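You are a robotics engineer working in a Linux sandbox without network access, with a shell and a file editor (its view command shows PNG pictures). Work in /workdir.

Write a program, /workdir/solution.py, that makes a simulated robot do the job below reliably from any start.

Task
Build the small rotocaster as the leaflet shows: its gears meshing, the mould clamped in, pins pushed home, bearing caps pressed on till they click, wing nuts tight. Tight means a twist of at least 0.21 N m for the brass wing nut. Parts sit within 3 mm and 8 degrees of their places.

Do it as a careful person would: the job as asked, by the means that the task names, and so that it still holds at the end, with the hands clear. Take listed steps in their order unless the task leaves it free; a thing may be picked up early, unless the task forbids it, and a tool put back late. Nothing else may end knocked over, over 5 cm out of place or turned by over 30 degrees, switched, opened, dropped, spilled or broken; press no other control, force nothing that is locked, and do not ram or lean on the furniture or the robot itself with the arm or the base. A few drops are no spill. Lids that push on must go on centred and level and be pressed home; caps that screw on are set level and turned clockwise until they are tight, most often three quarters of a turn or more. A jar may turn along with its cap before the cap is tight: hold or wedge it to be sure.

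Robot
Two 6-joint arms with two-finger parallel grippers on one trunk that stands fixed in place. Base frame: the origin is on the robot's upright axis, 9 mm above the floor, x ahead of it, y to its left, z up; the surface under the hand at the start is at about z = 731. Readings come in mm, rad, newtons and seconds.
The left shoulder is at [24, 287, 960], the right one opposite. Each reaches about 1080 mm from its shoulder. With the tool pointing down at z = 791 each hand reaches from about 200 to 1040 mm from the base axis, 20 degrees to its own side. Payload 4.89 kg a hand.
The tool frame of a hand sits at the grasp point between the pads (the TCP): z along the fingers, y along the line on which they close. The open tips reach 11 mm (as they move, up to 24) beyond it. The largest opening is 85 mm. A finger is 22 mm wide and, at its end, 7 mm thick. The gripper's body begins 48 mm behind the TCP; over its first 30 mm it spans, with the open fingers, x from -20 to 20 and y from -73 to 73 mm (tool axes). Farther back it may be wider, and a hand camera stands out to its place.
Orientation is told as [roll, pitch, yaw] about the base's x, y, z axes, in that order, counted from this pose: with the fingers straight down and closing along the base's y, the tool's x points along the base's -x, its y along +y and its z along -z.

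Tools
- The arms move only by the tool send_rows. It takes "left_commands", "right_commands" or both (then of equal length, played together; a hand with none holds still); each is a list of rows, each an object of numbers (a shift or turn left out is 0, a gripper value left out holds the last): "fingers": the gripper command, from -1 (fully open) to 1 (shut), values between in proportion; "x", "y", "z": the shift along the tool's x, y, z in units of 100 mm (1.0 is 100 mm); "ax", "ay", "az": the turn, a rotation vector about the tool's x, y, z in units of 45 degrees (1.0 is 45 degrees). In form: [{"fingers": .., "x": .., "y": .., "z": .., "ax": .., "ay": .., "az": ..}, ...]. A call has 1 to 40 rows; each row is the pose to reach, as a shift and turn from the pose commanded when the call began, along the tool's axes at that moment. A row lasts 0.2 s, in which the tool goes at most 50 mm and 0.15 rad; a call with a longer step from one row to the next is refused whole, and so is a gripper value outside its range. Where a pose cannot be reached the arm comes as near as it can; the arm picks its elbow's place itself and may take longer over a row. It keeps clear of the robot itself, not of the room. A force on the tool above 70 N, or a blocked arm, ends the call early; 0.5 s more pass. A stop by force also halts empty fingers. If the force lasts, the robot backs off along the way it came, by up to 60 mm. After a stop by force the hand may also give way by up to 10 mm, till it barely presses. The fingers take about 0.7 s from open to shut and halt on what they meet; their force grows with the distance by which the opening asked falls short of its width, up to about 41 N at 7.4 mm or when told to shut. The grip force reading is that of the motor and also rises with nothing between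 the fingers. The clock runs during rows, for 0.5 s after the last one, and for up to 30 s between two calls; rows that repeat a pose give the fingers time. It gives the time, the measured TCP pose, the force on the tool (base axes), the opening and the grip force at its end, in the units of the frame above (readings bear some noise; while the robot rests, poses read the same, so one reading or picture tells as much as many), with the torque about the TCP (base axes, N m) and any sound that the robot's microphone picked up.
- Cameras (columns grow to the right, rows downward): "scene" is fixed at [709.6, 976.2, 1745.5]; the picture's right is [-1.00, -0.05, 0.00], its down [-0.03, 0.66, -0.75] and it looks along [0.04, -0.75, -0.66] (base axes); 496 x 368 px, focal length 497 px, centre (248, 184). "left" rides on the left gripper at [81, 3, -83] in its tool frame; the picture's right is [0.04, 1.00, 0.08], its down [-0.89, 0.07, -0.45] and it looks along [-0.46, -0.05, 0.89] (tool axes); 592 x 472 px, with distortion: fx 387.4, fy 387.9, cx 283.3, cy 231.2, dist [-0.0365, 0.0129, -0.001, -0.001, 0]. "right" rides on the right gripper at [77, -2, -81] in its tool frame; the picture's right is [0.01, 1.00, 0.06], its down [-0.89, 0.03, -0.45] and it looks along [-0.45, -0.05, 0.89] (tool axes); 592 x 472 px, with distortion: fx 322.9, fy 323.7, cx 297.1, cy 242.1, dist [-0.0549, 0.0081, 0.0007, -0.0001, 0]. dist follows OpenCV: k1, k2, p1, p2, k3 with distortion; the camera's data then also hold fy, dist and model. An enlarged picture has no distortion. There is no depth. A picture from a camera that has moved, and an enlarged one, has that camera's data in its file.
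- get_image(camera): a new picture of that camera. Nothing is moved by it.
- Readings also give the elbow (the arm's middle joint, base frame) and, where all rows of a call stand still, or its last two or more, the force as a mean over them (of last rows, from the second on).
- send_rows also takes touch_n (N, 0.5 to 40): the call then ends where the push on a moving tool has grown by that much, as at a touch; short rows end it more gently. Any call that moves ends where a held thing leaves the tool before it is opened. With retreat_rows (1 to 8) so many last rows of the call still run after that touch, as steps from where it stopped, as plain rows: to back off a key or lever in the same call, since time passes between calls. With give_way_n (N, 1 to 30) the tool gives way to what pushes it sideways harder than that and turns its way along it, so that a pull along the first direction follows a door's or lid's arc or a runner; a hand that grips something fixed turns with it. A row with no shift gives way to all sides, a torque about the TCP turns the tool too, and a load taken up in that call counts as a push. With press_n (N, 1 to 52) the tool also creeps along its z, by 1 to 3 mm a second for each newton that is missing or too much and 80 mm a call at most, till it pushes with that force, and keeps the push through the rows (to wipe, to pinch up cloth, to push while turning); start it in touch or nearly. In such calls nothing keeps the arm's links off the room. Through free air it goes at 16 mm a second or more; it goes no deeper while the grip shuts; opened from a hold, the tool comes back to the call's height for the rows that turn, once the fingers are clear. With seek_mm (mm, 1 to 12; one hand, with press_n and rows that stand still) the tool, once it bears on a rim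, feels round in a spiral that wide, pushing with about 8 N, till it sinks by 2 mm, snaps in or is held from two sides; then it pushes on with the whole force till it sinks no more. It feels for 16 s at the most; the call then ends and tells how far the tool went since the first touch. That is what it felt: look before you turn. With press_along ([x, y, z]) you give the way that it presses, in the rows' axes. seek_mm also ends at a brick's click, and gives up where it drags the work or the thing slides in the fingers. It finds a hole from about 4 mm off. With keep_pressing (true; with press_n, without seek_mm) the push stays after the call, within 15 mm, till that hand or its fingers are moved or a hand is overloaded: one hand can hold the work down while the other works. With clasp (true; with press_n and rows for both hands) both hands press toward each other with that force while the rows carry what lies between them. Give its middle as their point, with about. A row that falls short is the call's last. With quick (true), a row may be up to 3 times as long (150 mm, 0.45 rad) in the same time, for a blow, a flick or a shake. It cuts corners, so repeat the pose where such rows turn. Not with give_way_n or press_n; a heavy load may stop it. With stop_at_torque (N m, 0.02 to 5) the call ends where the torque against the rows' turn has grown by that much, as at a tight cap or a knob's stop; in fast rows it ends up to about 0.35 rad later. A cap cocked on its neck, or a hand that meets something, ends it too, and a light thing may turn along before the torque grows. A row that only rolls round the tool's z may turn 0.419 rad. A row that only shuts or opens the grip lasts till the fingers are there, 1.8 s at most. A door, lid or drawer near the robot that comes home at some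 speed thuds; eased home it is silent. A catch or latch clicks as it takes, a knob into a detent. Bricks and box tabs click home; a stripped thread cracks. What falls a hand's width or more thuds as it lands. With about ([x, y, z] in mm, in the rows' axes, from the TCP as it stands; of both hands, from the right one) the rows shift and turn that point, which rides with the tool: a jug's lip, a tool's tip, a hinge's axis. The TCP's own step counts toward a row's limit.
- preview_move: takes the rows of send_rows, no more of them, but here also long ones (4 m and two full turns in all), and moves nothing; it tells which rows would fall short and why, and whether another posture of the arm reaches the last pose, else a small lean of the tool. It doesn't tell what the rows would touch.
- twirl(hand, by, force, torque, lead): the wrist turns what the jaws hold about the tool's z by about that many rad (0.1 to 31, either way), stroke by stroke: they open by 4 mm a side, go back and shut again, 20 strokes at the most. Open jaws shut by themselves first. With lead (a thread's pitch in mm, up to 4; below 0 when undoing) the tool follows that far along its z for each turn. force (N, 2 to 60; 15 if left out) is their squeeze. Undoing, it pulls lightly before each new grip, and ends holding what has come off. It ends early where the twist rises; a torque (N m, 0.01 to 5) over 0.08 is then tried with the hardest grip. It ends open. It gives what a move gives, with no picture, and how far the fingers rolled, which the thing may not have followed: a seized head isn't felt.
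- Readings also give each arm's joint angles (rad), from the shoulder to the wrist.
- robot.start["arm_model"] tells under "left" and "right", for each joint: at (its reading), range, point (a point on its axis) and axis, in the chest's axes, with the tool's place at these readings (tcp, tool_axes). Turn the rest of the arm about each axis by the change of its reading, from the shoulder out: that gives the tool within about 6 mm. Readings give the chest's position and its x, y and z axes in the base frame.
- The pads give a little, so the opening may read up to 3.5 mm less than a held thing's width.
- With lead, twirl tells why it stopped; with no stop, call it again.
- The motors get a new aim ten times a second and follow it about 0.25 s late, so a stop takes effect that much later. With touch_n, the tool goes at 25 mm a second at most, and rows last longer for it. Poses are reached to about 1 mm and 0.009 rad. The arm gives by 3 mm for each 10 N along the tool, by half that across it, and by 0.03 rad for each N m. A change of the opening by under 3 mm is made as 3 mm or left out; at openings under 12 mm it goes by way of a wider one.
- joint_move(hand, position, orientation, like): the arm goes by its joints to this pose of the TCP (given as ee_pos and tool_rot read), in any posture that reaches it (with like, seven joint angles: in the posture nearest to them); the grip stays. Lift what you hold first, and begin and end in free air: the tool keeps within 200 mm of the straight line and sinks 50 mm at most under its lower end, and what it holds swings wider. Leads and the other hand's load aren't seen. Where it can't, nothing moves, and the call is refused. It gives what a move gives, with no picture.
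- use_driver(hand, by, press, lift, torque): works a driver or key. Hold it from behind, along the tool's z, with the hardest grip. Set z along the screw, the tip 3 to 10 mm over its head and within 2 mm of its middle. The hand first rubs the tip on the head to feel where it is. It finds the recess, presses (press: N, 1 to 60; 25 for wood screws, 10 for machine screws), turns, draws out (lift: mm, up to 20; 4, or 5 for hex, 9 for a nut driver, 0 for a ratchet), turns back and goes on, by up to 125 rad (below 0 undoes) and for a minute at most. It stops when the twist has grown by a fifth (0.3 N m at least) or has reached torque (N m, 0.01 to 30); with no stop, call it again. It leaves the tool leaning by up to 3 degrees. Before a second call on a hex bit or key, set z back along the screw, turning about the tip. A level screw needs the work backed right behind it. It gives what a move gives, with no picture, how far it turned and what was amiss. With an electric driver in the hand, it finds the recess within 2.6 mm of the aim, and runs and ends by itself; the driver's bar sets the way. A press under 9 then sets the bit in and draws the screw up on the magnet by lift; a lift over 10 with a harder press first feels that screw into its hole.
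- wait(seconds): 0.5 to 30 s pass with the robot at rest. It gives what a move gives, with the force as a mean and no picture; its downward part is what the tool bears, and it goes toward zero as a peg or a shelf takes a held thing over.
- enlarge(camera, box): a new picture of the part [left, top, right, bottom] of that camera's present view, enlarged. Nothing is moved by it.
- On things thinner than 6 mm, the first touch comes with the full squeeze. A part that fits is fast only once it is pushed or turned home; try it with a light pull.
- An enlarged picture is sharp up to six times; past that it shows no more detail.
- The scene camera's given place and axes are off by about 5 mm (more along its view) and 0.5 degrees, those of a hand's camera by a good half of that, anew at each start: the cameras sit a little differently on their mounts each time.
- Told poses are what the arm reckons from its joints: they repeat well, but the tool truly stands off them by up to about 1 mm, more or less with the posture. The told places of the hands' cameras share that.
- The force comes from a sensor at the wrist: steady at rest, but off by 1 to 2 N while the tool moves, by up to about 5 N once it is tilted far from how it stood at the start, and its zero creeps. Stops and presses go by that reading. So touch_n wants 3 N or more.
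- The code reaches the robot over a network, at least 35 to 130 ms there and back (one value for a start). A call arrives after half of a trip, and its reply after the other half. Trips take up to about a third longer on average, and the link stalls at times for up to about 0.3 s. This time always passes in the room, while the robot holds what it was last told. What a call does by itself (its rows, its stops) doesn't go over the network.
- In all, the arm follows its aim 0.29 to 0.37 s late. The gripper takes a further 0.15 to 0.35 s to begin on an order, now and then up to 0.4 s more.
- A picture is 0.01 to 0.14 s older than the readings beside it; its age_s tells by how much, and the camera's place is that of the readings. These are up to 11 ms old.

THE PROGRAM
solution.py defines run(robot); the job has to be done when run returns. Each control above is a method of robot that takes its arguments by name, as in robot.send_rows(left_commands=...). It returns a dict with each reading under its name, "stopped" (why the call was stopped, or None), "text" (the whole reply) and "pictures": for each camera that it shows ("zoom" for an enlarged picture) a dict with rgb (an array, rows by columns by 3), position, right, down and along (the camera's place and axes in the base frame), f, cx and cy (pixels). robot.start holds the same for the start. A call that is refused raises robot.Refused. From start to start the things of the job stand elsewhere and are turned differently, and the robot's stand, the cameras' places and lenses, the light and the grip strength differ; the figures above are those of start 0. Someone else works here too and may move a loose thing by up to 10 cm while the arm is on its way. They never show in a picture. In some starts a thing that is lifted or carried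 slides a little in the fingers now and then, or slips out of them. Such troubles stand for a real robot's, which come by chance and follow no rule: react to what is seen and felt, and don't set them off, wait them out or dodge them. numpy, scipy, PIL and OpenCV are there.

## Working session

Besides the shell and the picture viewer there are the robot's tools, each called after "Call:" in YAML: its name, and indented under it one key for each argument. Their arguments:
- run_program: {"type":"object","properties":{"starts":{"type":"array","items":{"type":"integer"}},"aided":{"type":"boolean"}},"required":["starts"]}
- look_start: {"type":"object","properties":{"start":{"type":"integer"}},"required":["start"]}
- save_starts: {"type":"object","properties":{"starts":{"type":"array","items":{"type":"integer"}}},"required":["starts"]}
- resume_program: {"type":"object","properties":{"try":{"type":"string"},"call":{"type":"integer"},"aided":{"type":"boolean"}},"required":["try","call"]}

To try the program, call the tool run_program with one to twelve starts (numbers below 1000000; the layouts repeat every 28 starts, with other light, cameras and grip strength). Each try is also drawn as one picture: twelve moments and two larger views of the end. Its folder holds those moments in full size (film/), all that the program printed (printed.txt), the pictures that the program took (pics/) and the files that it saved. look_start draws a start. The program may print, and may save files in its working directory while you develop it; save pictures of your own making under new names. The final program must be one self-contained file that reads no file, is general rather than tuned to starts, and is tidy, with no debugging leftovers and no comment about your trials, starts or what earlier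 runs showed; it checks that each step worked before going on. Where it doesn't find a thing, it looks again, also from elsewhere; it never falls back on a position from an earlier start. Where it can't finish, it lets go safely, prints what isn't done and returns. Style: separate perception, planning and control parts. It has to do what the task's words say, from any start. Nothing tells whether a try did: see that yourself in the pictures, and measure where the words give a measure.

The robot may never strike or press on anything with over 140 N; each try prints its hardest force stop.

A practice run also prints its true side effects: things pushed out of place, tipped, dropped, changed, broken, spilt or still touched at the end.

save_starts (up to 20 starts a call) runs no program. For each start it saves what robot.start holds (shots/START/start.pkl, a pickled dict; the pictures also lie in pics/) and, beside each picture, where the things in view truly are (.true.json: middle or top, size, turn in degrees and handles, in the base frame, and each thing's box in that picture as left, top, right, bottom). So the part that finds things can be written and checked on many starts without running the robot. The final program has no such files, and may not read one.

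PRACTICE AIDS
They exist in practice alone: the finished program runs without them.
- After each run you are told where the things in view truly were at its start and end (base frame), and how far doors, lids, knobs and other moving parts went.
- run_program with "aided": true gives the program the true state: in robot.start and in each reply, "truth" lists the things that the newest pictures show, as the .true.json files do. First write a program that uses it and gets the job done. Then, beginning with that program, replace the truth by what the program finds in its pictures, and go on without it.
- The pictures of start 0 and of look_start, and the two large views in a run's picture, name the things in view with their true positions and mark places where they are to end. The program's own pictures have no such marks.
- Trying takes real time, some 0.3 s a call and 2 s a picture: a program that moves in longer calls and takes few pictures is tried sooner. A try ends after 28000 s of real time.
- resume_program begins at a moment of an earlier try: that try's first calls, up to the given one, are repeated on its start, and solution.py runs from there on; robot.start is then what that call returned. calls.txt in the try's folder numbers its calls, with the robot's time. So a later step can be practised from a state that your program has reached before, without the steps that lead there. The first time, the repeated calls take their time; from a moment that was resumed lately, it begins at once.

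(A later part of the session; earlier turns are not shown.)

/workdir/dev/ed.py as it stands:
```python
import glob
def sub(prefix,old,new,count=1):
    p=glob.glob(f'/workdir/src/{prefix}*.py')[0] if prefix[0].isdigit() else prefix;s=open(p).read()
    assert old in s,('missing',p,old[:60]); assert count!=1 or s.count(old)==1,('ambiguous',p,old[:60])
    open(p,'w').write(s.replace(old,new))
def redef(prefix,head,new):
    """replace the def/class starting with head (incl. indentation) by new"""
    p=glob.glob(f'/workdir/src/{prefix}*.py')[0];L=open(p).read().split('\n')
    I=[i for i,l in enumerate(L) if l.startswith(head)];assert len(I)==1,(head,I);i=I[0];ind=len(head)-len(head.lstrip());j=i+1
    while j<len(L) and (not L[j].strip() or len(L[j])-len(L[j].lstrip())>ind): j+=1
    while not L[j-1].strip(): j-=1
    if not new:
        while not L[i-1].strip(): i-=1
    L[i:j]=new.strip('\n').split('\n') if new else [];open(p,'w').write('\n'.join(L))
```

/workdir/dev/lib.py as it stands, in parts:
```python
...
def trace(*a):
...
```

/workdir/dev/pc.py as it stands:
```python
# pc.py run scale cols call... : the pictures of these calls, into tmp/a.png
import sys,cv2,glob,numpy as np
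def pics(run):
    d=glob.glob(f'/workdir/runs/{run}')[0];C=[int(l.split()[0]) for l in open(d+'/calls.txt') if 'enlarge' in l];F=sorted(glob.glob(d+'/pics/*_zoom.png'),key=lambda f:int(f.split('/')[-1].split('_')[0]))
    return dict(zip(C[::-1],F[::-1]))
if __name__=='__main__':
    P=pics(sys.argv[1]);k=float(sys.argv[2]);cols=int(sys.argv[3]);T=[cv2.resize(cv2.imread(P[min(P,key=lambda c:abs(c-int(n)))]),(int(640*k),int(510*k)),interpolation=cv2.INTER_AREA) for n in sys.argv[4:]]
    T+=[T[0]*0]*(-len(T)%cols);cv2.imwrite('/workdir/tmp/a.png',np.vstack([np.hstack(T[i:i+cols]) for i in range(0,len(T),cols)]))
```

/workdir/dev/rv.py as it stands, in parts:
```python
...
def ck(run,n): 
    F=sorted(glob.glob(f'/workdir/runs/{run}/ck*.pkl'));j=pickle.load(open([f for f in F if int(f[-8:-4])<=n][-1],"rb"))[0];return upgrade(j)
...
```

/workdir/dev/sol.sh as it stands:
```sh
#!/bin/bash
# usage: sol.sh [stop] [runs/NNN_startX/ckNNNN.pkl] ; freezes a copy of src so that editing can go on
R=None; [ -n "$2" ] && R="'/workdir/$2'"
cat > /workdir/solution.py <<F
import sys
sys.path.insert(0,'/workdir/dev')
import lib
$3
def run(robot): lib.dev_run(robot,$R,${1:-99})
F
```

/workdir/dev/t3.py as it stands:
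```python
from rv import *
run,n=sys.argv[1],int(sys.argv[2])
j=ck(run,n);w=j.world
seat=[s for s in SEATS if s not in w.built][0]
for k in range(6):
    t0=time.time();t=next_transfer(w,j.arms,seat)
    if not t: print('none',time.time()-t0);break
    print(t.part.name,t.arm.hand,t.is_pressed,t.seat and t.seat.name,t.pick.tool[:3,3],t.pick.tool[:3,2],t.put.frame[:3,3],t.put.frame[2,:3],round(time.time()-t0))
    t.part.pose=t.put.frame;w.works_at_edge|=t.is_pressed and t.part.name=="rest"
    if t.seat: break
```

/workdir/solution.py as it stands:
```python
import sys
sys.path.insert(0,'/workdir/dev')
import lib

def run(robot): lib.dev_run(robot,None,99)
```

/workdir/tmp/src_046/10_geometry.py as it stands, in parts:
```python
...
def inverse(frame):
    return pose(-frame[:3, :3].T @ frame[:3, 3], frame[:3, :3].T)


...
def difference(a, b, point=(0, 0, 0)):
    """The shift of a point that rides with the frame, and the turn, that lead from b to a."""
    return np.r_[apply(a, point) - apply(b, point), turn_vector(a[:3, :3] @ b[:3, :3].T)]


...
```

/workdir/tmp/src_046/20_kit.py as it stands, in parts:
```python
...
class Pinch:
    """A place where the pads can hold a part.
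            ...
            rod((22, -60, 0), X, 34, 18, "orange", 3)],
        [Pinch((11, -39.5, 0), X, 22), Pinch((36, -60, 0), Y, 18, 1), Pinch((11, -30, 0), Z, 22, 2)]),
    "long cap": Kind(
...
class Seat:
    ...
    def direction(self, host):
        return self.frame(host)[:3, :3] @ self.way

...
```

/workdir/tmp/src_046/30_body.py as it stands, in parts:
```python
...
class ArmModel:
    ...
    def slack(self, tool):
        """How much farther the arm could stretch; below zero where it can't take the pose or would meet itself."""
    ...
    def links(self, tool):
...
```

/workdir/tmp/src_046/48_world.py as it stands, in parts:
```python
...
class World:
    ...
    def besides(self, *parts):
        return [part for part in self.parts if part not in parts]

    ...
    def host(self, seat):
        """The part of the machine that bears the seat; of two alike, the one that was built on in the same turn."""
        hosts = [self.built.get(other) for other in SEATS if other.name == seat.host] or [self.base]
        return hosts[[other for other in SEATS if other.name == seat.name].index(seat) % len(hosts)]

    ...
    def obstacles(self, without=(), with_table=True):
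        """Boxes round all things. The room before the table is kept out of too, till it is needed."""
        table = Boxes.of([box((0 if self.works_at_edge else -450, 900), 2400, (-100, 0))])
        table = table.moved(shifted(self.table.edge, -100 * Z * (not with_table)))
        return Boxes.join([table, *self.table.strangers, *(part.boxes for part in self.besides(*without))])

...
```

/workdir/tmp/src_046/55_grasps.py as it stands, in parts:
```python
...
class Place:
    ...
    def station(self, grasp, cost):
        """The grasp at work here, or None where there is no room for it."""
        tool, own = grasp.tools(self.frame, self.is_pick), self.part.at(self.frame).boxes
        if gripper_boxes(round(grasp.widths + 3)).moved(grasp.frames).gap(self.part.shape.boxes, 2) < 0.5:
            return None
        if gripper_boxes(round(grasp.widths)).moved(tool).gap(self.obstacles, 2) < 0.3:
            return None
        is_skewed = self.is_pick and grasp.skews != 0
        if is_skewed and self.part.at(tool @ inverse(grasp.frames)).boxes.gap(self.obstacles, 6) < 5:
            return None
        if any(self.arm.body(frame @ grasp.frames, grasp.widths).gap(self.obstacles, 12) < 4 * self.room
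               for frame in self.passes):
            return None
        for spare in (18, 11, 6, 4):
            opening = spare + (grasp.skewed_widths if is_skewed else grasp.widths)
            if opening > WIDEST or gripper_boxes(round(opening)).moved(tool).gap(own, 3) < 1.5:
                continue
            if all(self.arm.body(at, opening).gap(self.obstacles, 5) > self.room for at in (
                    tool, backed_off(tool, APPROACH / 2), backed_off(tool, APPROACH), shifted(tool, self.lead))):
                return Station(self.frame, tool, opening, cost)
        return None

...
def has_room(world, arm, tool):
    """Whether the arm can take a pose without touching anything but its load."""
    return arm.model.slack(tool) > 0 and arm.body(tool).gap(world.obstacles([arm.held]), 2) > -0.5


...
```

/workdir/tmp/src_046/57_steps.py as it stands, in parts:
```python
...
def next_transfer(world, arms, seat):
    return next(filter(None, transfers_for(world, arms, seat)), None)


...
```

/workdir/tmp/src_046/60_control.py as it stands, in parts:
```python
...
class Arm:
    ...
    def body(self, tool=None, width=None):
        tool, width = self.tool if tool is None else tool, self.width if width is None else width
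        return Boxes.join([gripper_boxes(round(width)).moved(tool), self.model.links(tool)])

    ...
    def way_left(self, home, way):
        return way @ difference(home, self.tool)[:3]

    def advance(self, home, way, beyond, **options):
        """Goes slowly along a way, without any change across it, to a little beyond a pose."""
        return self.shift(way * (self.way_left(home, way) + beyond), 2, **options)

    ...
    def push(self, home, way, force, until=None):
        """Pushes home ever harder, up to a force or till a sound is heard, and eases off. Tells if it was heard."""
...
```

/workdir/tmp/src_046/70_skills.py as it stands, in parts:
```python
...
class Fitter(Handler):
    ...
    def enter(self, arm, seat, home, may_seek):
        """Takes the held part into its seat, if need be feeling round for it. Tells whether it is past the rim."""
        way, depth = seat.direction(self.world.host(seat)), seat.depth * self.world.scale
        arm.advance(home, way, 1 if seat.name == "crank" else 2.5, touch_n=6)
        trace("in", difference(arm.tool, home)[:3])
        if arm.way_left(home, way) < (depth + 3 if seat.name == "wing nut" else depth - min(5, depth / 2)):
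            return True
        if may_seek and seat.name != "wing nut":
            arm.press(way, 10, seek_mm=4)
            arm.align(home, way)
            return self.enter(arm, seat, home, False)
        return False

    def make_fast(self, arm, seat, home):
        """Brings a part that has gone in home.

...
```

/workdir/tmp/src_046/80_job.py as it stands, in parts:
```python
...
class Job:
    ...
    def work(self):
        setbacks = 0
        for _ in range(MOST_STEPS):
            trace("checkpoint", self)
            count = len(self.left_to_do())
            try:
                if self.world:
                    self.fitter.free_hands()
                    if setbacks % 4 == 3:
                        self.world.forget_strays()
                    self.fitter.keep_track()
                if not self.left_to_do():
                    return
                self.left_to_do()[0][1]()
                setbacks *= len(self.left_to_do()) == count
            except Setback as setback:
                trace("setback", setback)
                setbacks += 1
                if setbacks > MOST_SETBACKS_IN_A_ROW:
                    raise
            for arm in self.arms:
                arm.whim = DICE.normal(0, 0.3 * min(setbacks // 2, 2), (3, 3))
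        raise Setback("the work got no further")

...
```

```bash
cd /workdir/dev; export OMP_NUM_THREADS=1 OPENBLAS_NUM_THREADS=1; ls ../runs/046_start177/ck06* | xargs -n1 basename | tr '\n' ' '; cat > t2.py <<'E'
from rv import *
for n in (639,658,677,696,715):
    j=ck('046_start177',n);w=j.world
    arm=[a for a in j.arms if a.held][0];seat=[s for s in SEATS if s.name=='mould'][0]
    home=j.fitter.home(arm,seat)
    print(n,arm.model.slack(home),arm.width,[(p.name,round(arm.body(home).gap(p.boxes,3),1)) for p in w.besides(arm.held) if arm.body(home).gap(p.boxes,3)<3],inverse(arm.hold)[:3,3],inverse(arm.hold)[:3,1],inverse(arm.hold)[:3,2])
j=ck('046_start177',625);w=j.world
t=next_transfer(w,j.arms,seat);print(t.grasp.frames,t.put.opening,[(p.name,round(t.arm.body(t.put.tool,t.grasp.widths).gap(p.boxes,3),1)) for p in w.besides(t.part)])
E
python3 t2.py; grep -n -A4 '"mould": Kind' ../src/20*
```

```text
ck0600.pkl ck0625.pkl ck0639.pkl ck0658.pkl ck0677.pkl ck0696.pkl 639 57.0528492558409 49.7 [('inner frame', np.float64(-1.4))] [-1.53  0.43 44.14] [-0.   -1.    0.02] [ 0.18 -0.02 -0.98]
658 47.29753296873423 49.7 [('inner frame', np.float64(-1.7))] [ 0.41 -0.55 43.62] [-0.  1.  0.] [ 0.17  0.   -0.99]
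677 47.87831021778811 49.7 [('inner frame', np.float64(-0.8))] [-1.76 -0.31 44.32] [ 0.   -1.   -0.01] [ 0.17  0.01 -0.99]
696 47.47121594098758 50.0 [('inner frame', np.float64(-1.1))] [-0.36 -0.57 44.18] [-0.01  1.    0.01] [ 0.17  0.01 -0.99]
715 77.76872947573361 50.0 [('inner frame', np.float64(-0.7))] [-1.96 -0.51 43.55] [-0.01  1.    0.01] [ 0.35  0.01 -0.94]
[[ 0.98 -0.    0.17 -1.68]
 [-0.   -1.    0.    0.  ]
 [ 0.17 -0.   -0.98 45.38]
 [ 0.    0.    0.    1.  ]] 55.81 [('base', 3), ('rest', 3), ('rest', 3), ('upright', 3), ('upright', 3), ('inner frame', np.float64(0.7)), ('outer frame', 3), ('clamp bar', 3), ('crank', 3), ('long cap', 3), ('long cap', 3), ('short cap', 3), ('short cap', 3), ('pin', 3), ('wing nut', 3), ('wing nut', 3), ('pin', 3)]
84:    "mould": Kind(
85-        1, [box(86, 50, (0, 46), "white", 1), rod((43, 0, 23), X, 8, 17.5, "black", 1)],
86-        [Pinch((x, 0, 36), Y, 50, abs(x) / 40) for x in (0, 18, -18, 31, -31)]
87-        + [Pinch((x, 14, 23), Z, 46, 1) for x in (0, -31)],
88-        hides_its_top=True),
```

```bash
cd /workdir/dev; export OMP_NUM_THREADS=1 OPENBLAS_NUM_THREADS=1; grep -h SETBACK ../runs/04[016]*/log.txt ../runs/03[368]*/log.txt | sed 's/^\[[0-9]*\] SETBACK //' | cut -c1-60 | sort | uniq -c | sort -rn | head -40; for f in ../runs/04[016]*/log.txt; do grep -B6 "seated pin" $f | grep -E "\] (in|pushed|seek)" | sed 's/^\[[0-9]*\] //; s/False//; s/  */ /g' | cut -c1-30 | tr '\n' '|'; echo; done | grep -E "seek|pushed[^|]*\|pushed" | cut -c1-250
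```

```text
     59 the wing nut isn't home
     11 there is no way to get the upright to its seat
     10 the pin wasn't found
     10 the mould has slid too far in the fingers
      9 there is no clear way for the left arm
      9 the pin has shifted
      9 the base has shifted
      8 there is no way to get the long cap to its seat
      8 the wing nut wasn't found
      7 the rest has slipped out of the fingers
      4 the wing nut has slid too far in the fingers
      4 the short cap isn't where it was
      4 the long cap has slipped out of the fingers
      4 the fingers didn't close properly on the pin
      4 the fingers didn't close properly on the long cap
      3 the wing nut has slipped out of the fingers
      3 the upright has slipped out of the fingers
      3 the pin isn't where it was
      3 the pin has slipped out of the fingers
      3 the inner frame has slipped out of the fingers
      3 the fingers didn't close properly on the clamp bar
      2 there is no clear way for the right arm
      2 the wing nut wasn't seen in its seat
      2 the wing nut isn't where it was
      2 the right arm was stopped on its way: out of reach
      2 the rest's seat can't be watched
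      2 the outer frame has slipped out of the fingers
      2 the long cap's seat can't be watched
      2 the long cap isn't where it was
      2 the long cap has shifted
      2 the crank has slipped out of the fingers
      2 the clamp bar isn't where it was
      1 the rest isn't where it was
      1 the rest isn't home
      1 the rest has shifted
      1 the pin wasn't seen in its seat
      1 the mould has slipped out of the fingers
      1 the long cap doesn't click
      1 the left arm was stopped on its way: stopped in row 16 (left
      1 the fingers didn't close properly on the wing nut
in [ 0.26 -0.59 0.43]|pushed [ 1.3 -13. 0.6] |seek right joints allow a turn|in [-0.12 3.61 -1.91]|pushed [-1.3 12.3 -1.6] |
```

```bash
cd /workdir/dev; export OMP_NUM_THREADS=1 OPENBLAS_NUM_THREADS=1; cat > /tmp/e1.py <<'E'
from ed import *
sub('20','[Pinch((x, 0, 36), Y, 50, abs(x) / 40)','[Pinch((x, 0, 38.5), Y, 50, abs(x) / 40)')
sub('20','Pinch((36, -60, 0), Y, 18, 1)','Pinch((36, -60, 0), Y, 18, 2)')
sub('55','arm.body(tool).gap(world.obstacles([arm.held]), 2) > -0.5','arm.body(tool).gap(world.obstacles([arm.held]), 2) > -1')
sub('55','''        is_skewed = self.is_pick and grasp.skews != 0
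''','''        if self.arm.model.links(tool).gap(self.world.obstacles(self.world.parts), 5) < 4:
            return None
        is_skewed = self.is_pick and grasp.skews != 0
''')
sub('70','''        """Takes the held part into its seat, if need be feeling round for it. Tells whether it is past the rim."""
        way, depth = seat.direction(self.world.host(seat)), seat.depth * self.world.scale
        arm.advance(home, way, 1 if seat.name == "crank" else 2.5, touch_n=6)
        trace("in", difference(arm.tool, home)[:3])
        if arm.way_left(home, way) < (depth + 3 if seat.name == "wing nut" else depth - min(5, depth / 2)):
            return True
''','''        """Takes the held part into its seat, if need be feeling round for it. Tells whether it is past the rim.

        The axle gives way before the crank, which is therefore surely on only when it is nearly home.
        """
        way, depth = seat.direction(self.world.host(seat)), seat.depth * self.world.scale
        most_left = {"wing nut": depth + 3, "crank": 3}.get(seat.name, depth - min(5, depth / 2))
        arm.advance(home, way, 1 if seat.name == "crank" else 2.5, touch_n=6)
        trace("in", difference(arm.tool, home)[:3])
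        if seat.name == "crank" and arm.way_left(home, way) > most_left:
            arm.push(home, way, 12)
            trace("left", arm.way_left(home, way))
        if arm.way_left(home, way) < most_left:
            return True
''')
E
PYTHONPATH=. python3 /tmp/e1.py; python3 t3.py 046_start176 1325; python3 t3.py 046_start176 1240; ./sol.sh 99 runs/046_start176/ck1325.pkl
```

```text
crank left False None [752.67 228.42 800.37] [-0.01 -0.   -1.  ] [772.6  235.65 760.94] [ 0.   -0.42  0.91] 1
crank left False crank [712.14 228.96 798.03] [-0.37  0.21 -0.91] [731.3   75.25 875.58] [-0.   -0.01  1.  ] 0
crank left False crank [960.97 396.85 772.72] [-0.  0. -1.] [734.89  80.31 875.23] [-0.  0.  1.] 0
```

Call:
resume_program:
  try: "046_start176"
  call: 1325

```text
start 176: the program ran to its end; ended at 2450 s after 93 calls; force stops 0; side effects: none; picture: runs/047_start176/film.png
truly, at the start (base frame, mm): caster base middle [882.0, -81.0, 774.0], turned -93.0 degrees; caster upright middle [885.0, -306.0, 810.0], turned 30.0 degrees; locking pin middle [660.0, 85.0, 756.0], turned -64.0 degrees; loading rest middle [798.0, -391.0, 801.0], turned -13.0 degrees; caster upright middle [1081.0, -391.0, 810.0], turned -145.0 degrees; locking pin middle [734.0, -8.0, 756.0], turned -8.0 degrees; loading rest middle [866.0, -432.0, 801.0], turned -16.0 degrees; outer frame middle [825.0, 227.0, 764.0], turned -4.0 degrees; inner frame middle [680.0, -350.0, 782.0], turned 116.0 degrees; trial mould middle [651.0, -542.0, 770.0], turned 142.0 degrees; clamp bar middle [651.0, -191.0, 753.0], turned 0.0 degrees; caster crank middle [992.0, 395.0, 758.0], turned 15.0 degrees; long bearing cap middle [705.0, 61.0, 755.0], turned 10.0 degrees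; long bearing cap middle [647.0, -28.0, 755.0], turned 158.0 degrees; short bearing cap middle [699.0, -139.0, 755.0], turned -8.0 degrees; brass wing nut middle [807.0, 464.0, 754.0], turned -106.0 degrees
truly, at the end (base frame, mm): caster base middle [722.0, -78.0, 774.0], turned -94.0 degrees; caster upright middle [731.0, 67.0, 829.0], turned 86.0 degrees; locking pin middle [711.0, -237.0, 786.0], turned -176.0 degrees; loading rest middle [718.0, -127.0, 810.0], turned -94.0 degrees; caster upright middle [712.0, -223.0, 830.0], turned -94.0 degrees; locking pin middle [733.0, 82.0, 786.0], turned -11.0 degrees; loading rest middle [725.0, -28.0, 810.0], turned -94.0 degrees; outer frame middle [710.0, -70.0, 881.0], turned 86.0 degrees; inner frame middle [708.0, -80.0, 900.0], turned 86.0 degrees; trial mould middle [721.0, -77.0, 893.0], turned 87.0 degrees; clamp bar middle [721.0, -82.0, 922.0], turned -94.0 degrees; caster crank middle [764.0, 102.0, 873.0], turned 176.0 degrees; long bearing cap middle [731.0, 67.0, 891.0], turned -94.0 degrees; long bearing cap middle [712.0, -224.0, 891.0], turned 86.0 degrees; short bearing cap middle [649.0, -75.0, 896.0], turned -94.0 degrees; short bearing cap middle [793.0, -85.0, 897.0], turned -94.0 degrees
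The rotocaster is built.
calls 1418 t 2450 real 3316 setbacks 0
```

```bash
cd /workdir/dev; cat > /tmp/e1.py <<'E'
from ed import *
sub('80','''                trace("setback", setback)
                setbacks += 1
                if setbacks > MOST_SETBACKS_IN_A_ROW:
                    raise
''','''                trace("setback", setback)
                setbacks += 1
                if setbacks > MOST_SETBACKS_IN_A_ROW:
                    raise
                print(f"Once more: {setback}.")
''')
E
PYTHONPATH=. python3 /tmp/e1.py; cd ..; python3 dev/build.py | grep -v "unused name"; cp -r src tmp/src_048; head -22 solution.py; grep -n -i -E "trial|start [0-9]|debug|earlier run|Counted" solution.py | head
```

```text
unused __getitem__
3160 lines
"""Builds the small rotocaster that the leaflet shows.

The file has these parts: geometry, the kit, the robot's body, perception, planning, control and the job.
Lengths are in mm, angles in rad and poses are 4 x 4 matrices.
"""
import copy
import itertools
from contextlib import contextmanager
from dataclasses import dataclass, field, replace
from functools import cached_property, lru_cache, partial

import cv2
import numpy as np
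from scipy.optimize import least_squares
from scipy.spatial.transform import Rotation


class Setback(Exception):
    """A step didn't work as planned."""


# ======================================================================================================================
231:        counted = [s.material == material for s in self.solids] if material else ~self.is_cut
232:        return inside[:, counted].any(1) & ~inside[:, self.is_cut].any(1)
1184:        trial = Part("base", DICE.normal(base.scale, 0.025), shifted(base.pose, DICE.normal(0, (4, 4, 7))))
1186:            merit, trial = fitted(trial, facing(views, base), [], scale_doubt=0.02)
1187:        quality, base = (merit, trial) if merit > quality else (quality, base)
1366:        trials = varied(shape, frames, turns(steps[..., 3:]), shape.radius * steps[..., :3] / 2)
1367:        scores = support(trials.reshape(-1, 4, 4), 80, shape.radius * spread / 1.5).reshape(count, -1)
1368:        frames, scores = trials[np.arange(count), scores.argmax(1)], scores.max(1)
```

Call:
run_program:
  starts: [185,186,187,188,189,190,191,192,193,194,195,196]

```text
start 185: the program ran to its end; ended at 2853 s after 1670 calls; force stops 0; side effects: none; picture: runs/048_start185/film.png
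truly, at the start (base frame, mm): caster base middle [934.0, 93.0, 761.0], turned 94.0 degrees; caster upright middle [787.0, 0.0, 798.0], turned -143.0 degrees; locking pin middle [679.0, 208.0, 742.0], turned -95.0 degrees; loading rest middle [890.0, -281.0, 789.0], turned -14.0 degrees; caster upright middle [877.0, -117.0, 798.0], turned -75.0 degrees; locking pin middle [674.0, 86.0, 742.0], turned -87.0 degrees; loading rest middle [981.0, -325.0, 789.0], turned 9.0 degrees; outer frame middle [821.0, 403.0, 750.0], turned -6.0 degrees; inner frame middle [770.0, -227.0, 770.0], turned 14.0 degrees; trial mould middle [783.0, -406.0, 756.0], turned -99.0 degrees; clamp bar middle [704.0, -27.0, 739.0], turned 164.0 degrees; caster crank middle [887.0, 558.0, 744.0], turned 97.0 degrees; long bearing cap middle [733.0, 114.0, 741.0], turned 20.0 degrees; long bearing cap middle [956.0, -180.0, 741.0], turned 6.0 degrees; short bearing cap middle [788.0, 129.0, 741.0], turned -125.0 degrees; short bearing cap middle [788.0, 639.0, 741.0], turned 171.0 degrees
truly, at the end (base frame, mm): caster base middle [787.0, -74.0, 761.0], turned 94.0 degrees; caster upright middle [777.0, 77.0, 819.0], turned -86.0 degrees; locking pin middle [798.0, -239.0, 774.0], turned -4.0 degrees; loading rest middle [784.0, -21.0, 798.0], turned -86.0 degrees; caster upright middle [796.0, -224.0, 819.0], turned -86.0 degrees; locking pin middle [776.0, 92.0, 774.0], turned -4.0 degrees; loading rest middle [790.0, -126.0, 798.0], turned 94.0 degrees; outer frame middle [773.0, -64.0, 873.0], turned 94.0 degrees; inner frame middle [772.0, -75.0, 892.0], turned 93.0 degrees; trial mould middle [785.0, -70.0, 885.0], turned 93.0 degrees; clamp bar middle [785.0, -74.0, 915.0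], turned 92.0 degrees; caster crank middle [805.0, 119.0, 864.0], turned -176.0 degrees; long bearing cap middle [777.0, 77.0, 882.0], turned -86.0 degrees; long bearing cap middle [796.0, -224.0, 882.0], turned 94.0 degrees; short bearing cap middle [861.0, -69.0, 888.0], turned -86.0 degrees; short bearing cap middle [712.0, -79.0, 888.0], turned -86.0 degrees
Once more: the wing nut has slipped out of the fingers.
Once more: the long cap isn't where it was.
Once more: the short cap has slipped out of the fingers.
Once more: the short cap doesn't click.
Once more: the wing nut isn't where it was.
Once more: the wing nut isn't home.
Once more: the crank has slipped out of the fingers.
The rotocaster is built.

start 186: the program ran to its end; ended at 1741 s after 1012 calls; force stops 0; side effects: none; picture: runs/048_start186/film.png
truly, at the start (base frame, mm): caster base middle [905.0, -64.0, 767.0], turned -88.0 degrees; caster upright middle [670.0, -584.0, 801.0], turned 161.0 degrees; locking pin middle [638.0, 37.0, 750.0], turned -100.0 degrees; loading rest middle [982.0, -329.0, 793.0], turned 12.0 degrees; caster upright middle [743.0, -145.0, 801.0], turned 134.0 degrees; locking pin middle [745.0, -212.0, 750.0], turned -91.0 degrees; loading rest middle [851.0, -513.0, 793.0], turned -8.0 degrees; outer frame middle [816.0, 219.0, 758.0], turned 12.0 degrees; inner frame middle [721.0, -367.0, 776.0], turned 137.0 degrees; trial mould middle [785.0, -665.0, 764.0], turned 5.0 degrees; clamp bar middle [663.0, -170.0, 748.0], turned 6.0 degrees; caster crank middle [826.0, 405.0, 752.0], turned 5.0 degrees; long bearing cap middle [676.0, -49.0, 749.0], turned 0.0 degrees; long bearing cap middle [726.0, -43.0, 749.0], turned -153.0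 degrees; short bearing cap middle [644.0, -66.0, 749.0], turned 91.0 degrees; short bearing cap middle [688.0, 61.0, 749.0], turned -79.0 degrees
truly, at the end (base frame, mm): caster base middle [769.0, -150.0, 767.0], turned -93.0 degrees; caster upright middle [776.0, -13.0, 820.0], turned -93.0 degrees; locking pin middle [777.0, 1.0, 779.0], turned 170.0 degrees; loading rest middle [767.0, -197.0, 802.0], turned 87.0 degrees; caster upright middle [762.0, -287.0, 820.0], turned 87.0 degrees; locking pin middle [761.0, -301.0, 779.0], turned 4.0 degrees; loading rest middle [772.0, -103.0, 802.0], turned 87.0 degrees; outer frame middle [758.0, -141.0, 869.0], turned 87.0 degrees; inner frame middle [756.0, -151.0, 887.0], turned 87.0 degrees; trial mould middle [769.0, -149.0, 880.0], turned 87.0 degrees; clamp bar middle [768.0, -152.0, 907.0], turned 87.0 degrees; caster crank middle [806.0, 21.0, 861.0], turned 177.0 degrees; long bearing cap middle [776.0, -13.0, 878.0], turned -93.0 degrees; long bearing cap middle [762.0, -287.0, 878.0], turned 87.0 degrees; short bearing cap middle [701.0, -147.0, 883.0], turned 87.0 degrees; short bearing cap middle [836.0, -155.0, 883.0], turned -93.0 degrees
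Once more: the wing nut isn't home.
Once more: the wing nut isn't home.
The rotocaster is built.

start 187: the program ran to its end; ended at 1778 s after 1029 calls; force stops 0; side effects: none; picture: runs/048_start187/film.png
truly, at the start (base frame, mm): caster base middle [925.0, 161.0, 775.0], turned -87.0 degrees; caster upright middle [986.0, -106.0, 811.0], turned 158.0 degrees; locking pin middle [747.0, 265.0, 757.0], turned 19.0 degrees; loading rest middle [810.0, -167.0, 802.0], turned 1.0 degrees; caster upright middle [833.0, -302.0, 811.0], turned -29.0 degrees; locking pin middle [738.0, 706.0, 757.0], turned 156.0 degrees; loading rest middle [979.0, -230.0, 802.0], turned -23.0 degrees; outer frame middle [833.0, 453.0, 765.0], turned 3.0 degrees; inner frame middle [679.0, -118.0, 783.0], turned -2.0 degrees; trial mould middle [1092.0, -189.0, 771.0], turned 63.0 degrees; clamp bar middle [715.0, 90.0, 754.0], turned 64.0 degrees; caster crank middle [989.0, 594.0, 759.0], turned 16.0 degrees; long bearing cap middle [673.0, 316.0, 756.0], turned -175.0 degrees; long bearing cap middle [669.0, 171.0, 756.0], turned 16.0 degrees; short bearing cap middle [645.0, 401.0, 756.0], turned -78.0 degrees; short bearing cap middle [757.0, 202.0, 756.0], turned 94.0 degrees
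truly, at the end (base frame, mm): caster base middle [742.0, 102.0, 775.0], turned -94.0 degrees; caster upright middle [731.0, -43.0, 831.0], turned -94.0 degrees; locking pin middle [730.0, -58.0, 787.0], turned -12.0 degrees; loading rest middle [745.0, 152.0, 811.0], turned -94.0 degrees; caster upright middle [752.0, 246.0, 831.0], turned 86.0 degrees; locking pin middle [754.0, 261.0, 787.0], turned -178.0 degrees; loading rest middle [738.0, 51.0, 811.0], turned -94.0 degrees; outer frame middle [730.0, 112.0, 882.0], turned 86.0 degrees; inner frame middle [728.0, 102.0, 901.0], turned 85.0 degrees; trial mould middle [741.0, 104.0, 894.0], turned 85.0 degrees; clamp bar middle [741.0, 100.0, 923.0], turned -95.0 degrees; caster crank middle [785.0, 283.0, 874.0], turned 176.0 degrees; long bearing cap middle [752.0, 246.0, 892.0], turned -95.0 degrees; long bearing cap middle [731.0, -43.0, 892.0], turned -94.0 degrees; short bearing cap middle [813.0, 95.0, 898.0], turned -94.0 degrees; short bearing cap middle [669.0, 106.0, 898.0], turned 86.0 degrees
Once more: the rest has slipped out of the fingers.
Once more: the wing nut isn't home.
Once more: the wing nut isn't home.
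The rotocaster is built.

start 188: the program ran to its end; ended at 2062 s after 1275 calls; force stops 0; side effects: none; picture: runs/048_start188/film.png
truly, at the start (base frame, mm): caster base middle [943.0, -76.0, 765.0], turned 84.0 degrees; caster upright middle [768.0, -593.0, 803.0], turned -143.0 degrees; locking pin middle [681.0, 87.0, 747.0], turned -116.0 degrees; loading rest middle [901.0, -476.0, 794.0], turned -2.0 degrees; caster upright middle [783.0, -290.0, 803.0], turned -15.0 degrees; locking pin middle [681.0, -43.0, 747.0], turned -48.0 degrees; loading rest middle [957.0, -432.0, 794.0], turned 6.0 degrees; outer frame middle [839.0, 233.0, 755.0], turned 3.0 degrees; inner frame middle [772.0, -441.0, 775.0], turned 106.0 degrees; trial mould middle [1042.0, -391.0, 761.0], turned -30.0 degrees; clamp bar middle [694.0, -159.0, 743.0], turned 3.0 degrees; caster crank middle [810.0, 412.0, 749.0], turned 60.0 degrees; long bearing cap middle [662.0, 462.0, 746.0], turned -25.0 degrees; long bearing cap middle [740.0, -77.0, 746.0], turned -11.0 degrees; short bearing cap middle [643.0, -130.0, 746.0], turned 97.0 degrees; short bearing cap middle [739.0, 360.0, 746.0], turned -3.0 degrees
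truly, at the end (base frame, mm): caster base middle [768.0, -71.0, 765.0], turned 97.0 degrees; caster upright middle [751.0, 80.0, 824.0], turned -84.0 degrees; locking pin middle [749.0, 96.0, 778.0], turned 179.0 degrees; loading rest middle [763.0, -19.0, 803.0], turned 96.0 degrees; caster upright middle [785.0, -221.0, 824.0], turned -84.0 degrees; locking pin middle [787.0, -237.0, 778.0], turned 14.0 degrees; loading rest middle [774.0, -123.0, 803.0], turned 97.0 degrees; outer frame middle [754.0, -63.0, 878.0], turned 96.0 degrees; inner frame middle [753.0, -73.0, 898.0], turned 96.0 degrees; trial mould middle [767.0, -68.0, 891.0], turned 96.0 degrees; clamp bar middle [766.0, -72.0, 921.0], turned -85.0 degrees; caster crank middle [778.0, 124.0, 870.0], turned -174.0 degrees; long bearing cap middle [751.0, 80.0, 888.0], turned -83.0 degrees; long bearing cap middle [785.0, -221.0, 888.0], turned -83.0 degrees; short bearing cap middle [843.0, -63.0, 894.0], turned 96.0 degrees; short bearing cap middle [693.0, -80.0, 894.0], turned -83.0 degrees
Once more: the wing nut isn't home.
Once more: the wing nut isn't home.
The rotocaster is built.

start 189: the program ran to its end; ended at 1357 s after 803 calls; force stops 0; side effects: none; picture: runs/048_start189/film.png
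truly, at the start (base frame, mm): caster base middle [891.0, -146.0, 774.0], turned -97.0 degrees; caster upright middle [745.0, -200.0, 809.0], turned -73.0 degrees; locking pin middle [687.0, 21.0, 757.0], turned -80.0 degrees; loading rest middle [787.0, -427.0, 800.0], turned -4.0 degrees; caster upright middle [691.0, -279.0, 809.0], turned 154.0 degrees; locking pin middle [638.0, -4.0, 757.0], turned -94.0 degrees; loading rest middle [888.0, -411.0, 800.0], turned -2.0 degrees; outer frame middle [806.0, 226.0, 764.0], turned -13.0 degrees; inner frame middle [637.0, -426.0, 782.0], turned -104.0 degrees; trial mould middle [1010.0, -503.0, 770.0], turned -77.0 degrees; clamp bar middle [631.0, -177.0, 754.0], turned 11.0 degrees; caster crank middle [910.0, 339.0, 758.0], turned 49.0 degrees; long bearing cap middle [738.0, -24.0, 756.0], turned 135.0 degrees; long bearing cap middle [625.0, 87.0, 756.0], turned -21.0 degrees; short bearing cap middle [698.0, 101.0, 756.0], turned -32.0 degrees; short bearing cap middle [733.0, -121.0, 756.0], turned 55.0 degrees
truly, at the end (base frame, mm): caster base middle [703.0, -76.0, 774.0], turned -94.0 degrees; caster upright middle [693.0, -215.0, 828.0], turned 86.0 degrees; locking pin middle [716.0, 78.0, 786.0], turned 3.0 degrees; loading rest middle [707.0, -27.0, 809.0], turned 86.0 degrees; caster upright middle [715.0, 64.0, 828.0], turned -94.0 degrees; locking pin middle [692.0, -229.0, 786.0], turned 169.0 degrees; loading rest middle [699.0, -124.0, 809.0], turned 85.0 degrees; outer frame middle [694.0, -65.0, 878.0], turned 86.0 degrees; inner frame middle [693.0, -74.0, 896.0], turned 86.0 degrees; trial mould middle [706.0, -71.0, 889.0], turned 86.0 degrees; clamp bar middle [705.0, -75.0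, 917.0], turned 85.0 degrees; caster crank middle [910.0, 339.0, 758.0], turned 49.0 degrees; long bearing cap middle [693.0, -215.0, 887.0], turned 85.0 degrees; long bearing cap middle [715.0, 64.0, 887.0], turned -94.0 degrees; short bearing cap middle [635.0, -70.0, 892.0], turned -95.0 degrees; short bearing cap middle [774.0, -81.0, 892.0], turned 85.0 degrees
Once more: the fingers didn't close properly on the clamp bar.
Once more: the wing nut isn't home.
Once more: there is no way to get the wing nut to its seat.
Once more: there is no way to get the wing nut to its seat.
Once more: there is no way to get the wing nut to its seat.
Once more: there is no way to get the wing nut to its seat.
Once more: there is no way to get the wing nut to its seat.
Once more: there is no way to get the wing nut to its seat.
Once more: there is no way to get the wing nut to its seat.
Once more: there is no way to get the wing nut to its seat.
Once more: there is no way to get the wing nut to its seat.
Once more: there is no way to get the wing nut to its seat.
Stopped: there is no way to get the wing nut to its seat.
Not done: fit the wing nut, tighten a wing nut, tighten a wing nut, fit the crank, check the machine.

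start 190: the program ran to its end; ended at 2209 s after 1507 calls; force stops 0; side effects: none; picture: runs/048_start190/film.png
truly, at the start (base frame, mm): caster base middle [836.0, -17.0, 763.0], turned -96.0 degrees; caster upright middle [713.0, -250.0, 797.0], turned 147.0 degrees; locking pin middle [618.0, 80.0, 747.0], turned -78.0 degrees; loading rest middle [826.0, -435.0, 789.0], turned 12.0 degrees; caster upright middle [984.0, -480.0, 797.0], turned -70.0 degrees; locking pin middle [989.0, -130.0, 747.0], turned -79.0 degrees; loading rest middle [966.0, -314.0, 789.0], turned 25.0 degrees; outer frame middle [762.0, 257.0, 754.0], turned 10.0 degrees; inner frame middle [703.0, -411.0, 772.0], turned -5.0 degrees; trial mould middle [778.0, -567.0, 760.0], turned -123.0 degrees; clamp bar middle [635.0, -205.0, 744.0], turned 16.0 degrees; caster crank middle [921.0, 419.0, 748.0], turned 46.0 degrees; long bearing cap middle [739.0, 532.0, 746.0], turned 80.0 degrees; long bearing cap middle [687.0, -119.0, 746.0], turned -95.0 degrees; short bearing cap middle [672.0, -40.0, 746.0], turned -112.0 degrees; short bearing cap middle [620.0, -53.0, 746.0], turned 66.0 degrees
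truly, at the end (base frame, mm): caster base middle [783.0, -50.0, 763.0], turned -100.0 degrees; caster upright middle [806.0, 84.0, 816.0], turned -100.0 degrees; locking pin middle [757.0, -198.0, 775.0], turned 179.0 degrees; loading rest middle [791.0, -4.0, 798.0], turned 80.0 degrees; caster upright middle [759.0, -184.0, 816.0], turned -100.0 degrees; locking pin middle [808.0, 98.0, 775.0], turned 177.0 degrees; loading rest middle [774.0, -96.0, 798.0], turned 80.0 degrees; outer frame middle [773.0, -39.0, 865.0], turned 80.0 degrees; inner frame middle [770.0, -47.0, 882.0], turned 80.0 degrees; trial mould middle [783.0, -47.0, 876.0], turned 80.0 degrees; clamp bar middle [782.0, -50.0, 903.0], turned -100.0 degrees; caster crank middle [840.0, 116.0, 857.0], turned 170.0 degrees; long bearing cap middle [806.0, 84.0, 873.0], turned -100.0 degrees; long bearing cap middle [759.0, -184.0, 873.0], turned -100.0 degrees; short bearing cap middle [849.0, -62.0, 879.0], turned -101.0 degrees; short bearing cap middle [716.0, -38.0, 879.0], turned 80.0 degrees
Once more: the wing nut isn't home.
Once more: the wing nut isn't home.
The rotocaster is built.

start 191: the program ran to its end; ended at 1706 s after 996 calls; force stops 0; side effects: none; picture: runs/048_start191/film.png
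truly, at the start (base frame, mm): caster base middle [925.0, 243.0, 767.0], turned -95.0 degrees; caster upright middle [1048.0, -20.0, 802.0], turned -46.0 degrees; locking pin middle [649.0, 256.0, 749.0], turned 108.0 degrees; loading rest middle [854.0, -149.0, 794.0], turned 9.0 degrees; caster upright middle [840.0, -285.0, 802.0], turned 123.0 degrees; locking pin middle [754.0, 414.0, 749.0], turned -134.0 degrees; loading rest middle [927.0, -128.0, 794.0], turned 13.0 degrees; outer frame middle [837.0, 561.0, 757.0], turned -1.0 degrees; inner frame middle [715.0, -18.0, 775.0], turned -6.0 degrees; trial mould middle [754.0, -150.0, 763.0], turned 30.0 degrees; clamp bar middle [696.0, 114.0, 746.0], turned 115.0 degrees; caster crank middle [973.0, 749.0, 751.0], turned -12.0 degrees; long bearing cap middle [754.0, 266.0, 748.0], turned 6.0 degrees; long bearing cap middle [632.0, 411.0, 748.0], turned -164.0 degrees; short bearing cap middle [677.0, 390.0, 748.0], turned 76.0 degrees; short bearing cap middle [724.0, 773.0, 748.0], turned 43.0 degrees
truly, at the end (base frame, mm): caster base middle [757.0, 152.0, 767.0], turned -88.0 degrees; locking pin middle [763.0, -7.0, 779.0], turned -5.0 degrees; loading rest middle [758.0, 102.0, 803.0], turned -88.0 degrees; caster upright middle [753.0, 297.0, 822.0], turned 92.0 degrees; locking pin middle [753.0, 312.0, 779.0], turned -171.0 degrees; loading rest middle [755.0, 203.0, 803.0], turned 92.0 degrees; outer frame middle [745.0, 162.0, 874.0], turned 92.0 degrees; inner frame middle [744.0, 152.0, 893.0], turned 91.0 degrees; trial mould middle [757.0, 156.0, 886.0], turned 92.0 degrees; clamp bar middle [757.0, 151.0, 915.0], turned -89.0 degrees; caster crank middle [782.0, 337.0, 866.0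], turned -178.0 degrees; long bearing cap middle [762.0, 8.0, 884.0], turned -88.0 degrees; long bearing cap middle [753.0, 297.0, 884.0], turned 92.0 degrees; short bearing cap middle [829.0, 154.0, 889.0], turned 92.0 degrees; short bearing cap middle [686.0, 150.0, 889.0], turned 92.0 degrees; brass wing nut middle [710.0, 151.0, 928.0], turned -128.0 degrees
The rotocaster is built.

start 192: the program ran to its end; ended at 1906 s after 1125 calls; force stops 0; side effects: none; picture: runs/048_start192/film.png
truly, at the start (base frame, mm): caster base middle [883.0, 171.0, 758.0], turned -88.0 degrees; caster upright middle [1002.0, -69.0, 796.0], turned 47.0 degrees; locking pin middle [641.0, 313.0, 739.0], turned -87.0 degrees; loading rest middle [843.0, -164.0, 787.0], turned -24.0 degrees; caster upright middle [793.0, -315.0, 796.0], turned -84.0 degrees; locking pin middle [688.0, 247.0, 739.0], turned -90.0 degrees; loading rest middle [927.0, -177.0, 787.0], turned -13.0 degrees; outer frame middle [825.0, 484.0, 748.0], turned 2.0 degrees; inner frame middle [709.0, -120.0, 767.0], turned 138.0 degrees; trial mould middle [674.0, -323.0, 754.0], turned 95.0 degrees; clamp bar middle [657.0, 51.0, 736.0], turned 17.0 degrees; caster crank middle [953.0, 650.0, 741.0], turned 40.0 degrees; long bearing cap middle [733.0, 283.0, 738.0], turned -179.0 degrees; long bearing cap middle [860.0, -48.0, 738.0], turned 91.0 degrees; short bearing cap middle [681.0, 650.0, 738.0], turned -130.0 degrees; short bearing cap middle [727.0, 215.0, 738.0], turned 94.0 degrees
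truly, at the end (base frame, mm): caster base middle [751.0, 102.0, 758.0], turned -83.0 degrees; caster upright middle [770.0, -48.0, 816.0], turned 97.0 degrees; locking pin middle [730.0, 267.0, 771.0], turned -180.0 degrees; loading rest middle [745.0, 154.0, 796.0], turned -83.0 degrees; caster upright middle [732.0, 251.0, 816.0], turned -83.0 degrees; locking pin middle [771.0, -64.0, 771.0], turned 14.0 degrees; loading rest middle [757.0, 50.0, 796.0], turned -83.0 degrees; outer frame middle [737.0, 110.0, 870.0], turned 97.0 degrees; inner frame middle [736.0, 100.0, 890.0], turned 97.0 degrees; trial mould middle [750.0, 105.0, 883.0], turned 97.0 degrees; clamp bar middle [750.0, 101.0, 913.0], turned -83.0 degrees; caster crank middle [758.0, 296.0, 862.0], turned -173.0 degrees; long bearing cap middle [770.0, -48.0, 880.0], turned -83.0 degrees; long bearing cap middle [732.0, 251.0, 880.0], turned 98.0 degrees; short bearing cap middle [825.0, 111.0, 886.0], turned -83.0 degrees; short bearing cap middle [676.0, 92.0, 886.0], turned -83.0 degrees
Once more: the pin isn't where it was.
Once more: the wing nut isn't home.
Once more: the wing nut isn't home.
The rotocaster is built.

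start 193: the program ran to its end; ended at 2520 s after 1366 calls; force stops 0; side effects: none; picture: runs/048_start193/film.png
truly, at the start (base frame, mm): caster base middle [850.0, -196.0, 757.0], turned -114.0 degrees; caster upright middle [674.0, -367.0, 790.0], turned -4.0 degrees; locking pin middle [577.0, -253.0, 740.0], turned -133.0 degrees; loading rest middle [728.0, -514.0, 782.0], turned -15.0 degrees; caster upright middle [864.0, -454.0, 790.0], turned 24.0 degrees; locking pin middle [607.0, -143.0, 740.0], turned -84.0 degrees; loading rest middle [926.0, -545.0, 782.0], turned 11.0 degrees; outer frame middle [834.0, 94.0, 747.0], turned -10.0 degrees; inner frame middle [616.0, -519.0, 765.0], turned 3.0 degrees; trial mould middle [622.0, -762.0, 753.0], turned -13.0 degrees; clamp bar middle [636.0, -296.0, 737.0], turned 6.0 degrees; caster crank middle [946.0, 194.0, 742.0], turned 57.0 degrees; long bearing cap middle [790.0, 243.0, 739.0], turned 27.0 degrees; long bearing cap middle [656.0, -46.0, 739.0], turned 150.0 degrees; short bearing cap middle [703.0, 243.0, 739.0], turned -100.0 degrees; short bearing cap middle [700.0, -115.0, 739.0], turned -179.0 degrees
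truly, at the end (base frame, mm): caster base middle [760.0, -175.0, 757.0], turned -80.0 degrees; caster upright middle [783.0, -309.0, 809.0], turned -80.0 degrees; locking pin middle [734.0, -27.0, 768.0], turned -177.0 degrees; loading rest middle [752.0, -129.0, 791.0], turned 100.0 degrees; caster upright middle [737.0, -41.0, 809.0], turned -80.0 degrees; locking pin middle [786.0, -323.0, 768.0], turned 18.0 degrees; loading rest middle [768.0, -221.0, 791.0], turned 100.0 degrees; outer frame middle [747.0, -167.0, 858.0], turned 100.0 degrees; inner frame middle [748.0, -177.0, 875.0], turned 100.0 degrees; trial mould middle [758.0, -172.0, 869.0], turned 100.0 degrees; clamp bar middle [759.0, -176.0, 896.0], turned -80.0 degrees; caster crank middle [758.0, 1.0, 850.0], turned -170.0 degrees; long bearing cap middle [783.0, -309.0, 867.0], turned -81.0 degrees; long bearing cap middle [737.0, -41.0, 867.0], turned 100.0 degrees; short bearing cap middle [693.0, -186.0, 872.0], turned -80.0 degrees; short bearing cap middle [826.0, -163.0, 872.0], turned -80.0 degrees
Once more: the wing nut isn't where it was.
Once more: the wing nut isn't where it was.
Once more: there is no clear way for the right arm.
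Once more: the wing nut isn't home.
Once more: the wing nut isn't home.
The rotocaster is built.

start 194: the program ran to its end; ended at 1933 s after 1082 calls; force stops 0; side effects: none; picture: runs/048_start194/film.png
truly, at the start (base frame, mm): caster base middle [871.0, -93.0, 765.0], turned -88.0 degrees; caster upright middle [754.0, -563.0, 803.0], turned 125.0 degrees; locking pin middle [630.0, 71.0, 747.0], turned -85.0 degrees; loading rest middle [801.0, -391.0, 794.0], turned 12.0 degrees; caster upright middle [1050.0, -510.0, 803.0], turned -117.0 degrees; locking pin middle [710.0, -9.0, 747.0], turned -36.0 degrees; loading rest middle [883.0, -512.0, 794.0], turned 3.0 degrees; outer frame middle [803.0, 229.0, 755.0], turned -5.0 degrees; inner frame middle [688.0, -378.0, 775.0], turned 7.0 degrees; trial mould middle [656.0, -587.0, 761.0], turned -155.0 degrees; clamp bar middle [671.0, -206.0, 743.0], turned -37.0 degrees; caster crank middle [763.0, 369.0, 749.0], turned 0.0 degrees; long bearing cap middle [914.0, -363.0, 746.0], turned -124.0 degrees; long bearing cap middle [626.0, -60.0, 746.0], turned 12.0 degrees; short bearing cap middle [709.0, -75.0, 746.0], turned 137.0 degrees; short bearing cap middle [694.0, 102.0, 746.0], turned 92.0 degrees
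truly, at the end (base frame, mm): caster base middle [724.0, -176.0, 765.0], turned -91.0 degrees; caster upright middle [728.0, -23.0, 824.0], turned 89.0 degrees; locking pin middle [720.0, -344.0, 779.0], turned -8.0 degrees; loading rest middle [725.0, -123.0, 804.0], turned 89.0 degrees; caster upright middle [720.0, -329.0, 824.0], turned -92.0 degrees; locking pin middle [727.0, -7.0, 779.0], turned -8.0 degrees; loading rest middle [723.0, -229.0, 804.0], turned 89.0 degrees; outer frame middle [712.0, -166.0, 879.0], turned 88.0 degrees; inner frame middle [710.0, -176.0, 899.0], turned 88.0 degrees; trial mould middle [723.0, -172.0, 891.0], turned 88.0 degrees; clamp bar middle [724.0, -177.0, 922.0], turned -93.0 degrees; caster crank middle [761.0, 17.0, 870.0], turned 178.0 degrees; long bearing cap middle [720.0, -328.0, 889.0], turned -91.0 degrees; long bearing cap middle [728.0, -23.0, 889.0], turned 88.0 degrees; short bearing cap middle [648.0, -174.0, 895.0], turned 88.0 degrees; short bearing cap middle [800.0, -179.0, 895.0], turned 88.0 degrees
Once more: the clamp bar isn't where it was.
Once more: the base has shifted.
Once more: the wing nut isn't home.
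Once more: the wing nut isn't home.
The rotocaster is built.

start 195: the program ran to its end; ended at 1977 s after 1137 calls; force stops 0; side effects: none; picture: runs/048_start195/film.png
truly, at the start (base frame, mm): caster base middle [873.0, 93.0, 759.0], turned -80.0 degrees; caster upright middle [987.0, -146.0, 794.0], turned 70.0 degrees; locking pin middle [632.0, 325.0, 741.0], turned 159.0 degrees; loading rest middle [815.0, -284.0, 786.0], turned 6.0 degrees; caster upright middle [1045.0, -229.0, 794.0], turned -31.0 degrees; locking pin middle [675.0, 137.0, 741.0], turned -85.0 degrees; loading rest middle [895.0, -298.0, 786.0], turned -8.0 degrees; outer frame middle [844.0, 390.0, 749.0], turned 12.0 degrees; inner frame middle [696.0, -202.0, 767.0], turned 16.0 degrees; trial mould middle [729.0, -386.0, 755.0], turned 62.0 degrees; clamp bar middle [642.0, -16.0, 738.0], turned -151.0 degrees; caster crank middle [816.0, 541.0, 743.0], turned 35.0 degrees; long bearing cap middle [895.0, -176.0, 740.0], turned 91.0 degrees; long bearing cap middle [721.0, 235.0, 740.0], turned 3.0 degrees; short bearing cap middle [622.0, 236.0, 740.0], turned -82.0 degrees; short bearing cap middle [751.0, -91.0, 740.0], turned -72.0 degrees
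truly, at the end (base frame, mm): caster base middle [746.0, 97.0, 759.0], turned -94.0 degrees; caster upright middle [755.0, 240.0, 814.0], turned 86.0 degrees; locking pin middle [755.0, 255.0, 771.0], turned 179.0 degrees; loading rest middle [742.0, 48.0, 794.0], turned 86.0 degrees; caster upright middle [736.0, -45.0, 814.0], turned 86.0 degrees; locking pin middle [735.0, -60.0, 771.0], turned 3.0 degrees; loading rest middle [749.0, 147.0, 794.0], turned -94.0 degrees; outer frame middle [734.0, 108.0, 865.0], turned 86.0 degrees; inner frame middle [732.0, 97.0, 883.0], turned 86.0 degrees; trial mould middle [746.0, 101.0, 877.0], turned 87.0 degrees; clamp bar middle [745.0, 97.0, 905.0], turned -94.0 degrees; caster crank middle [787.0, 277.0, 857.0], turned 176.0 degrees; long bearing cap middle [736.0, -45.0, 874.0], turned 86.0 degrees; long bearing cap middle [755.0, 241.0, 874.0], turned -94.0 degrees; short bearing cap middle [816.0, 92.0, 880.0], turned -94.0 degrees; short bearing cap middle [674.0, 102.0, 880.0], turned -94.0 degrees
Once more: the wing nut isn't home.
Once more: the wing nut isn't home.
The rotocaster is built.

start 196: the program ran to its end; ended at 2202 s after 1358 calls; force stops 0; side effects: none; picture: runs/048_start196/film.png
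truly, at the start (base frame, mm): caster base middle [904.0, -141.0, 758.0], turned -102.0 degrees; caster upright middle [856.0, -664.0, 793.0], turned -59.0 degrees; locking pin middle [710.0, 40.0, 740.0], turned -112.0 degrees; loading rest middle [806.0, -427.0, 784.0], turned 5.0 degrees; caster upright middle [935.0, -368.0, 793.0], turned 138.0 degrees; locking pin middle [637.0, -156.0, 740.0], turned -70.0 degrees; loading rest middle [1027.0, -512.0, 784.0], turned -4.0 degrees; outer frame middle [867.0, 176.0, 748.0], turned 1.0 degrees; inner frame middle [700.0, -432.0, 766.0], turned -9.0 degrees; trial mould middle [648.0, -578.0, 754.0], turned 105.0 degrees; clamp bar middle [619.0, -332.0, 737.0], turned 163.0 degrees; caster crank middle [985.0, 341.0, 742.0], turned -7.0 degrees; long bearing cap middle [706.0, 318.0, 739.0], turned -10.0 degrees; long bearing cap middle [734.0, -79.0, 739.0], turned -6.0 degrees; short bearing cap middle [758.0, -15.0, 739.0], turned 102.0 degrees; short bearing cap middle [726.0, -198.0, 739.0], turned -154.0 degrees
truly, at the end (base frame, mm): caster base middle [801.0, -149.0, 758.0], turned -71.0 degrees; caster upright middle [755.0, -15.0, 812.0], turned 109.0 degrees; locking pin middle [750.0, -1.0, 770.0], turned -168.0 degrees; loading rest middle [817.0, -195.0, 793.0], turned 109.0 degrees; caster upright middle [848.0, -282.0, 812.0], turned 109.0 degrees; locking pin middle [853.0, -296.0, 770.0], turned -168.0 degrees; loading rest middle [786.0, -102.0, 793.0], turned 109.0 degrees; outer frame middle [787.0, -142.0, 863.0], turned 109.0 degrees; inner frame middle [788.0, -152.0, 881.0], turned 109.0 degrees; trial mould middle [799.0, -144.0, 874.0], turned 109.0 degrees; clamp bar middle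 [801.0, -149.0, 902.0], turned 109.0 degrees; caster crank middle [770.0, 32.0, 855.0], turned -161.0 degrees; long bearing cap middle [755.0, -15.0, 872.0], turned -71.0 degrees; long bearing cap middle [848.0, -282.0, 872.0], turned -72.0 degrees; short bearing cap middle [735.0, -171.0, 877.0], turned 109.0 degrees; short bearing cap middle [867.0, -125.0, 877.0], turned -71.0 degrees
Once more: the short cap isn't where it was.
Once more: the wing nut isn't home.
Once more: the wing nut isn't home.
The rotocaster is built.
```

View /workdir/runs/048_start189/film.png

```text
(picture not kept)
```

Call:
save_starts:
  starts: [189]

```text
shots/189: start.pkl, pics/000_scene.true.json, pics/000_right.true.json, pics/000_left.true.json
```

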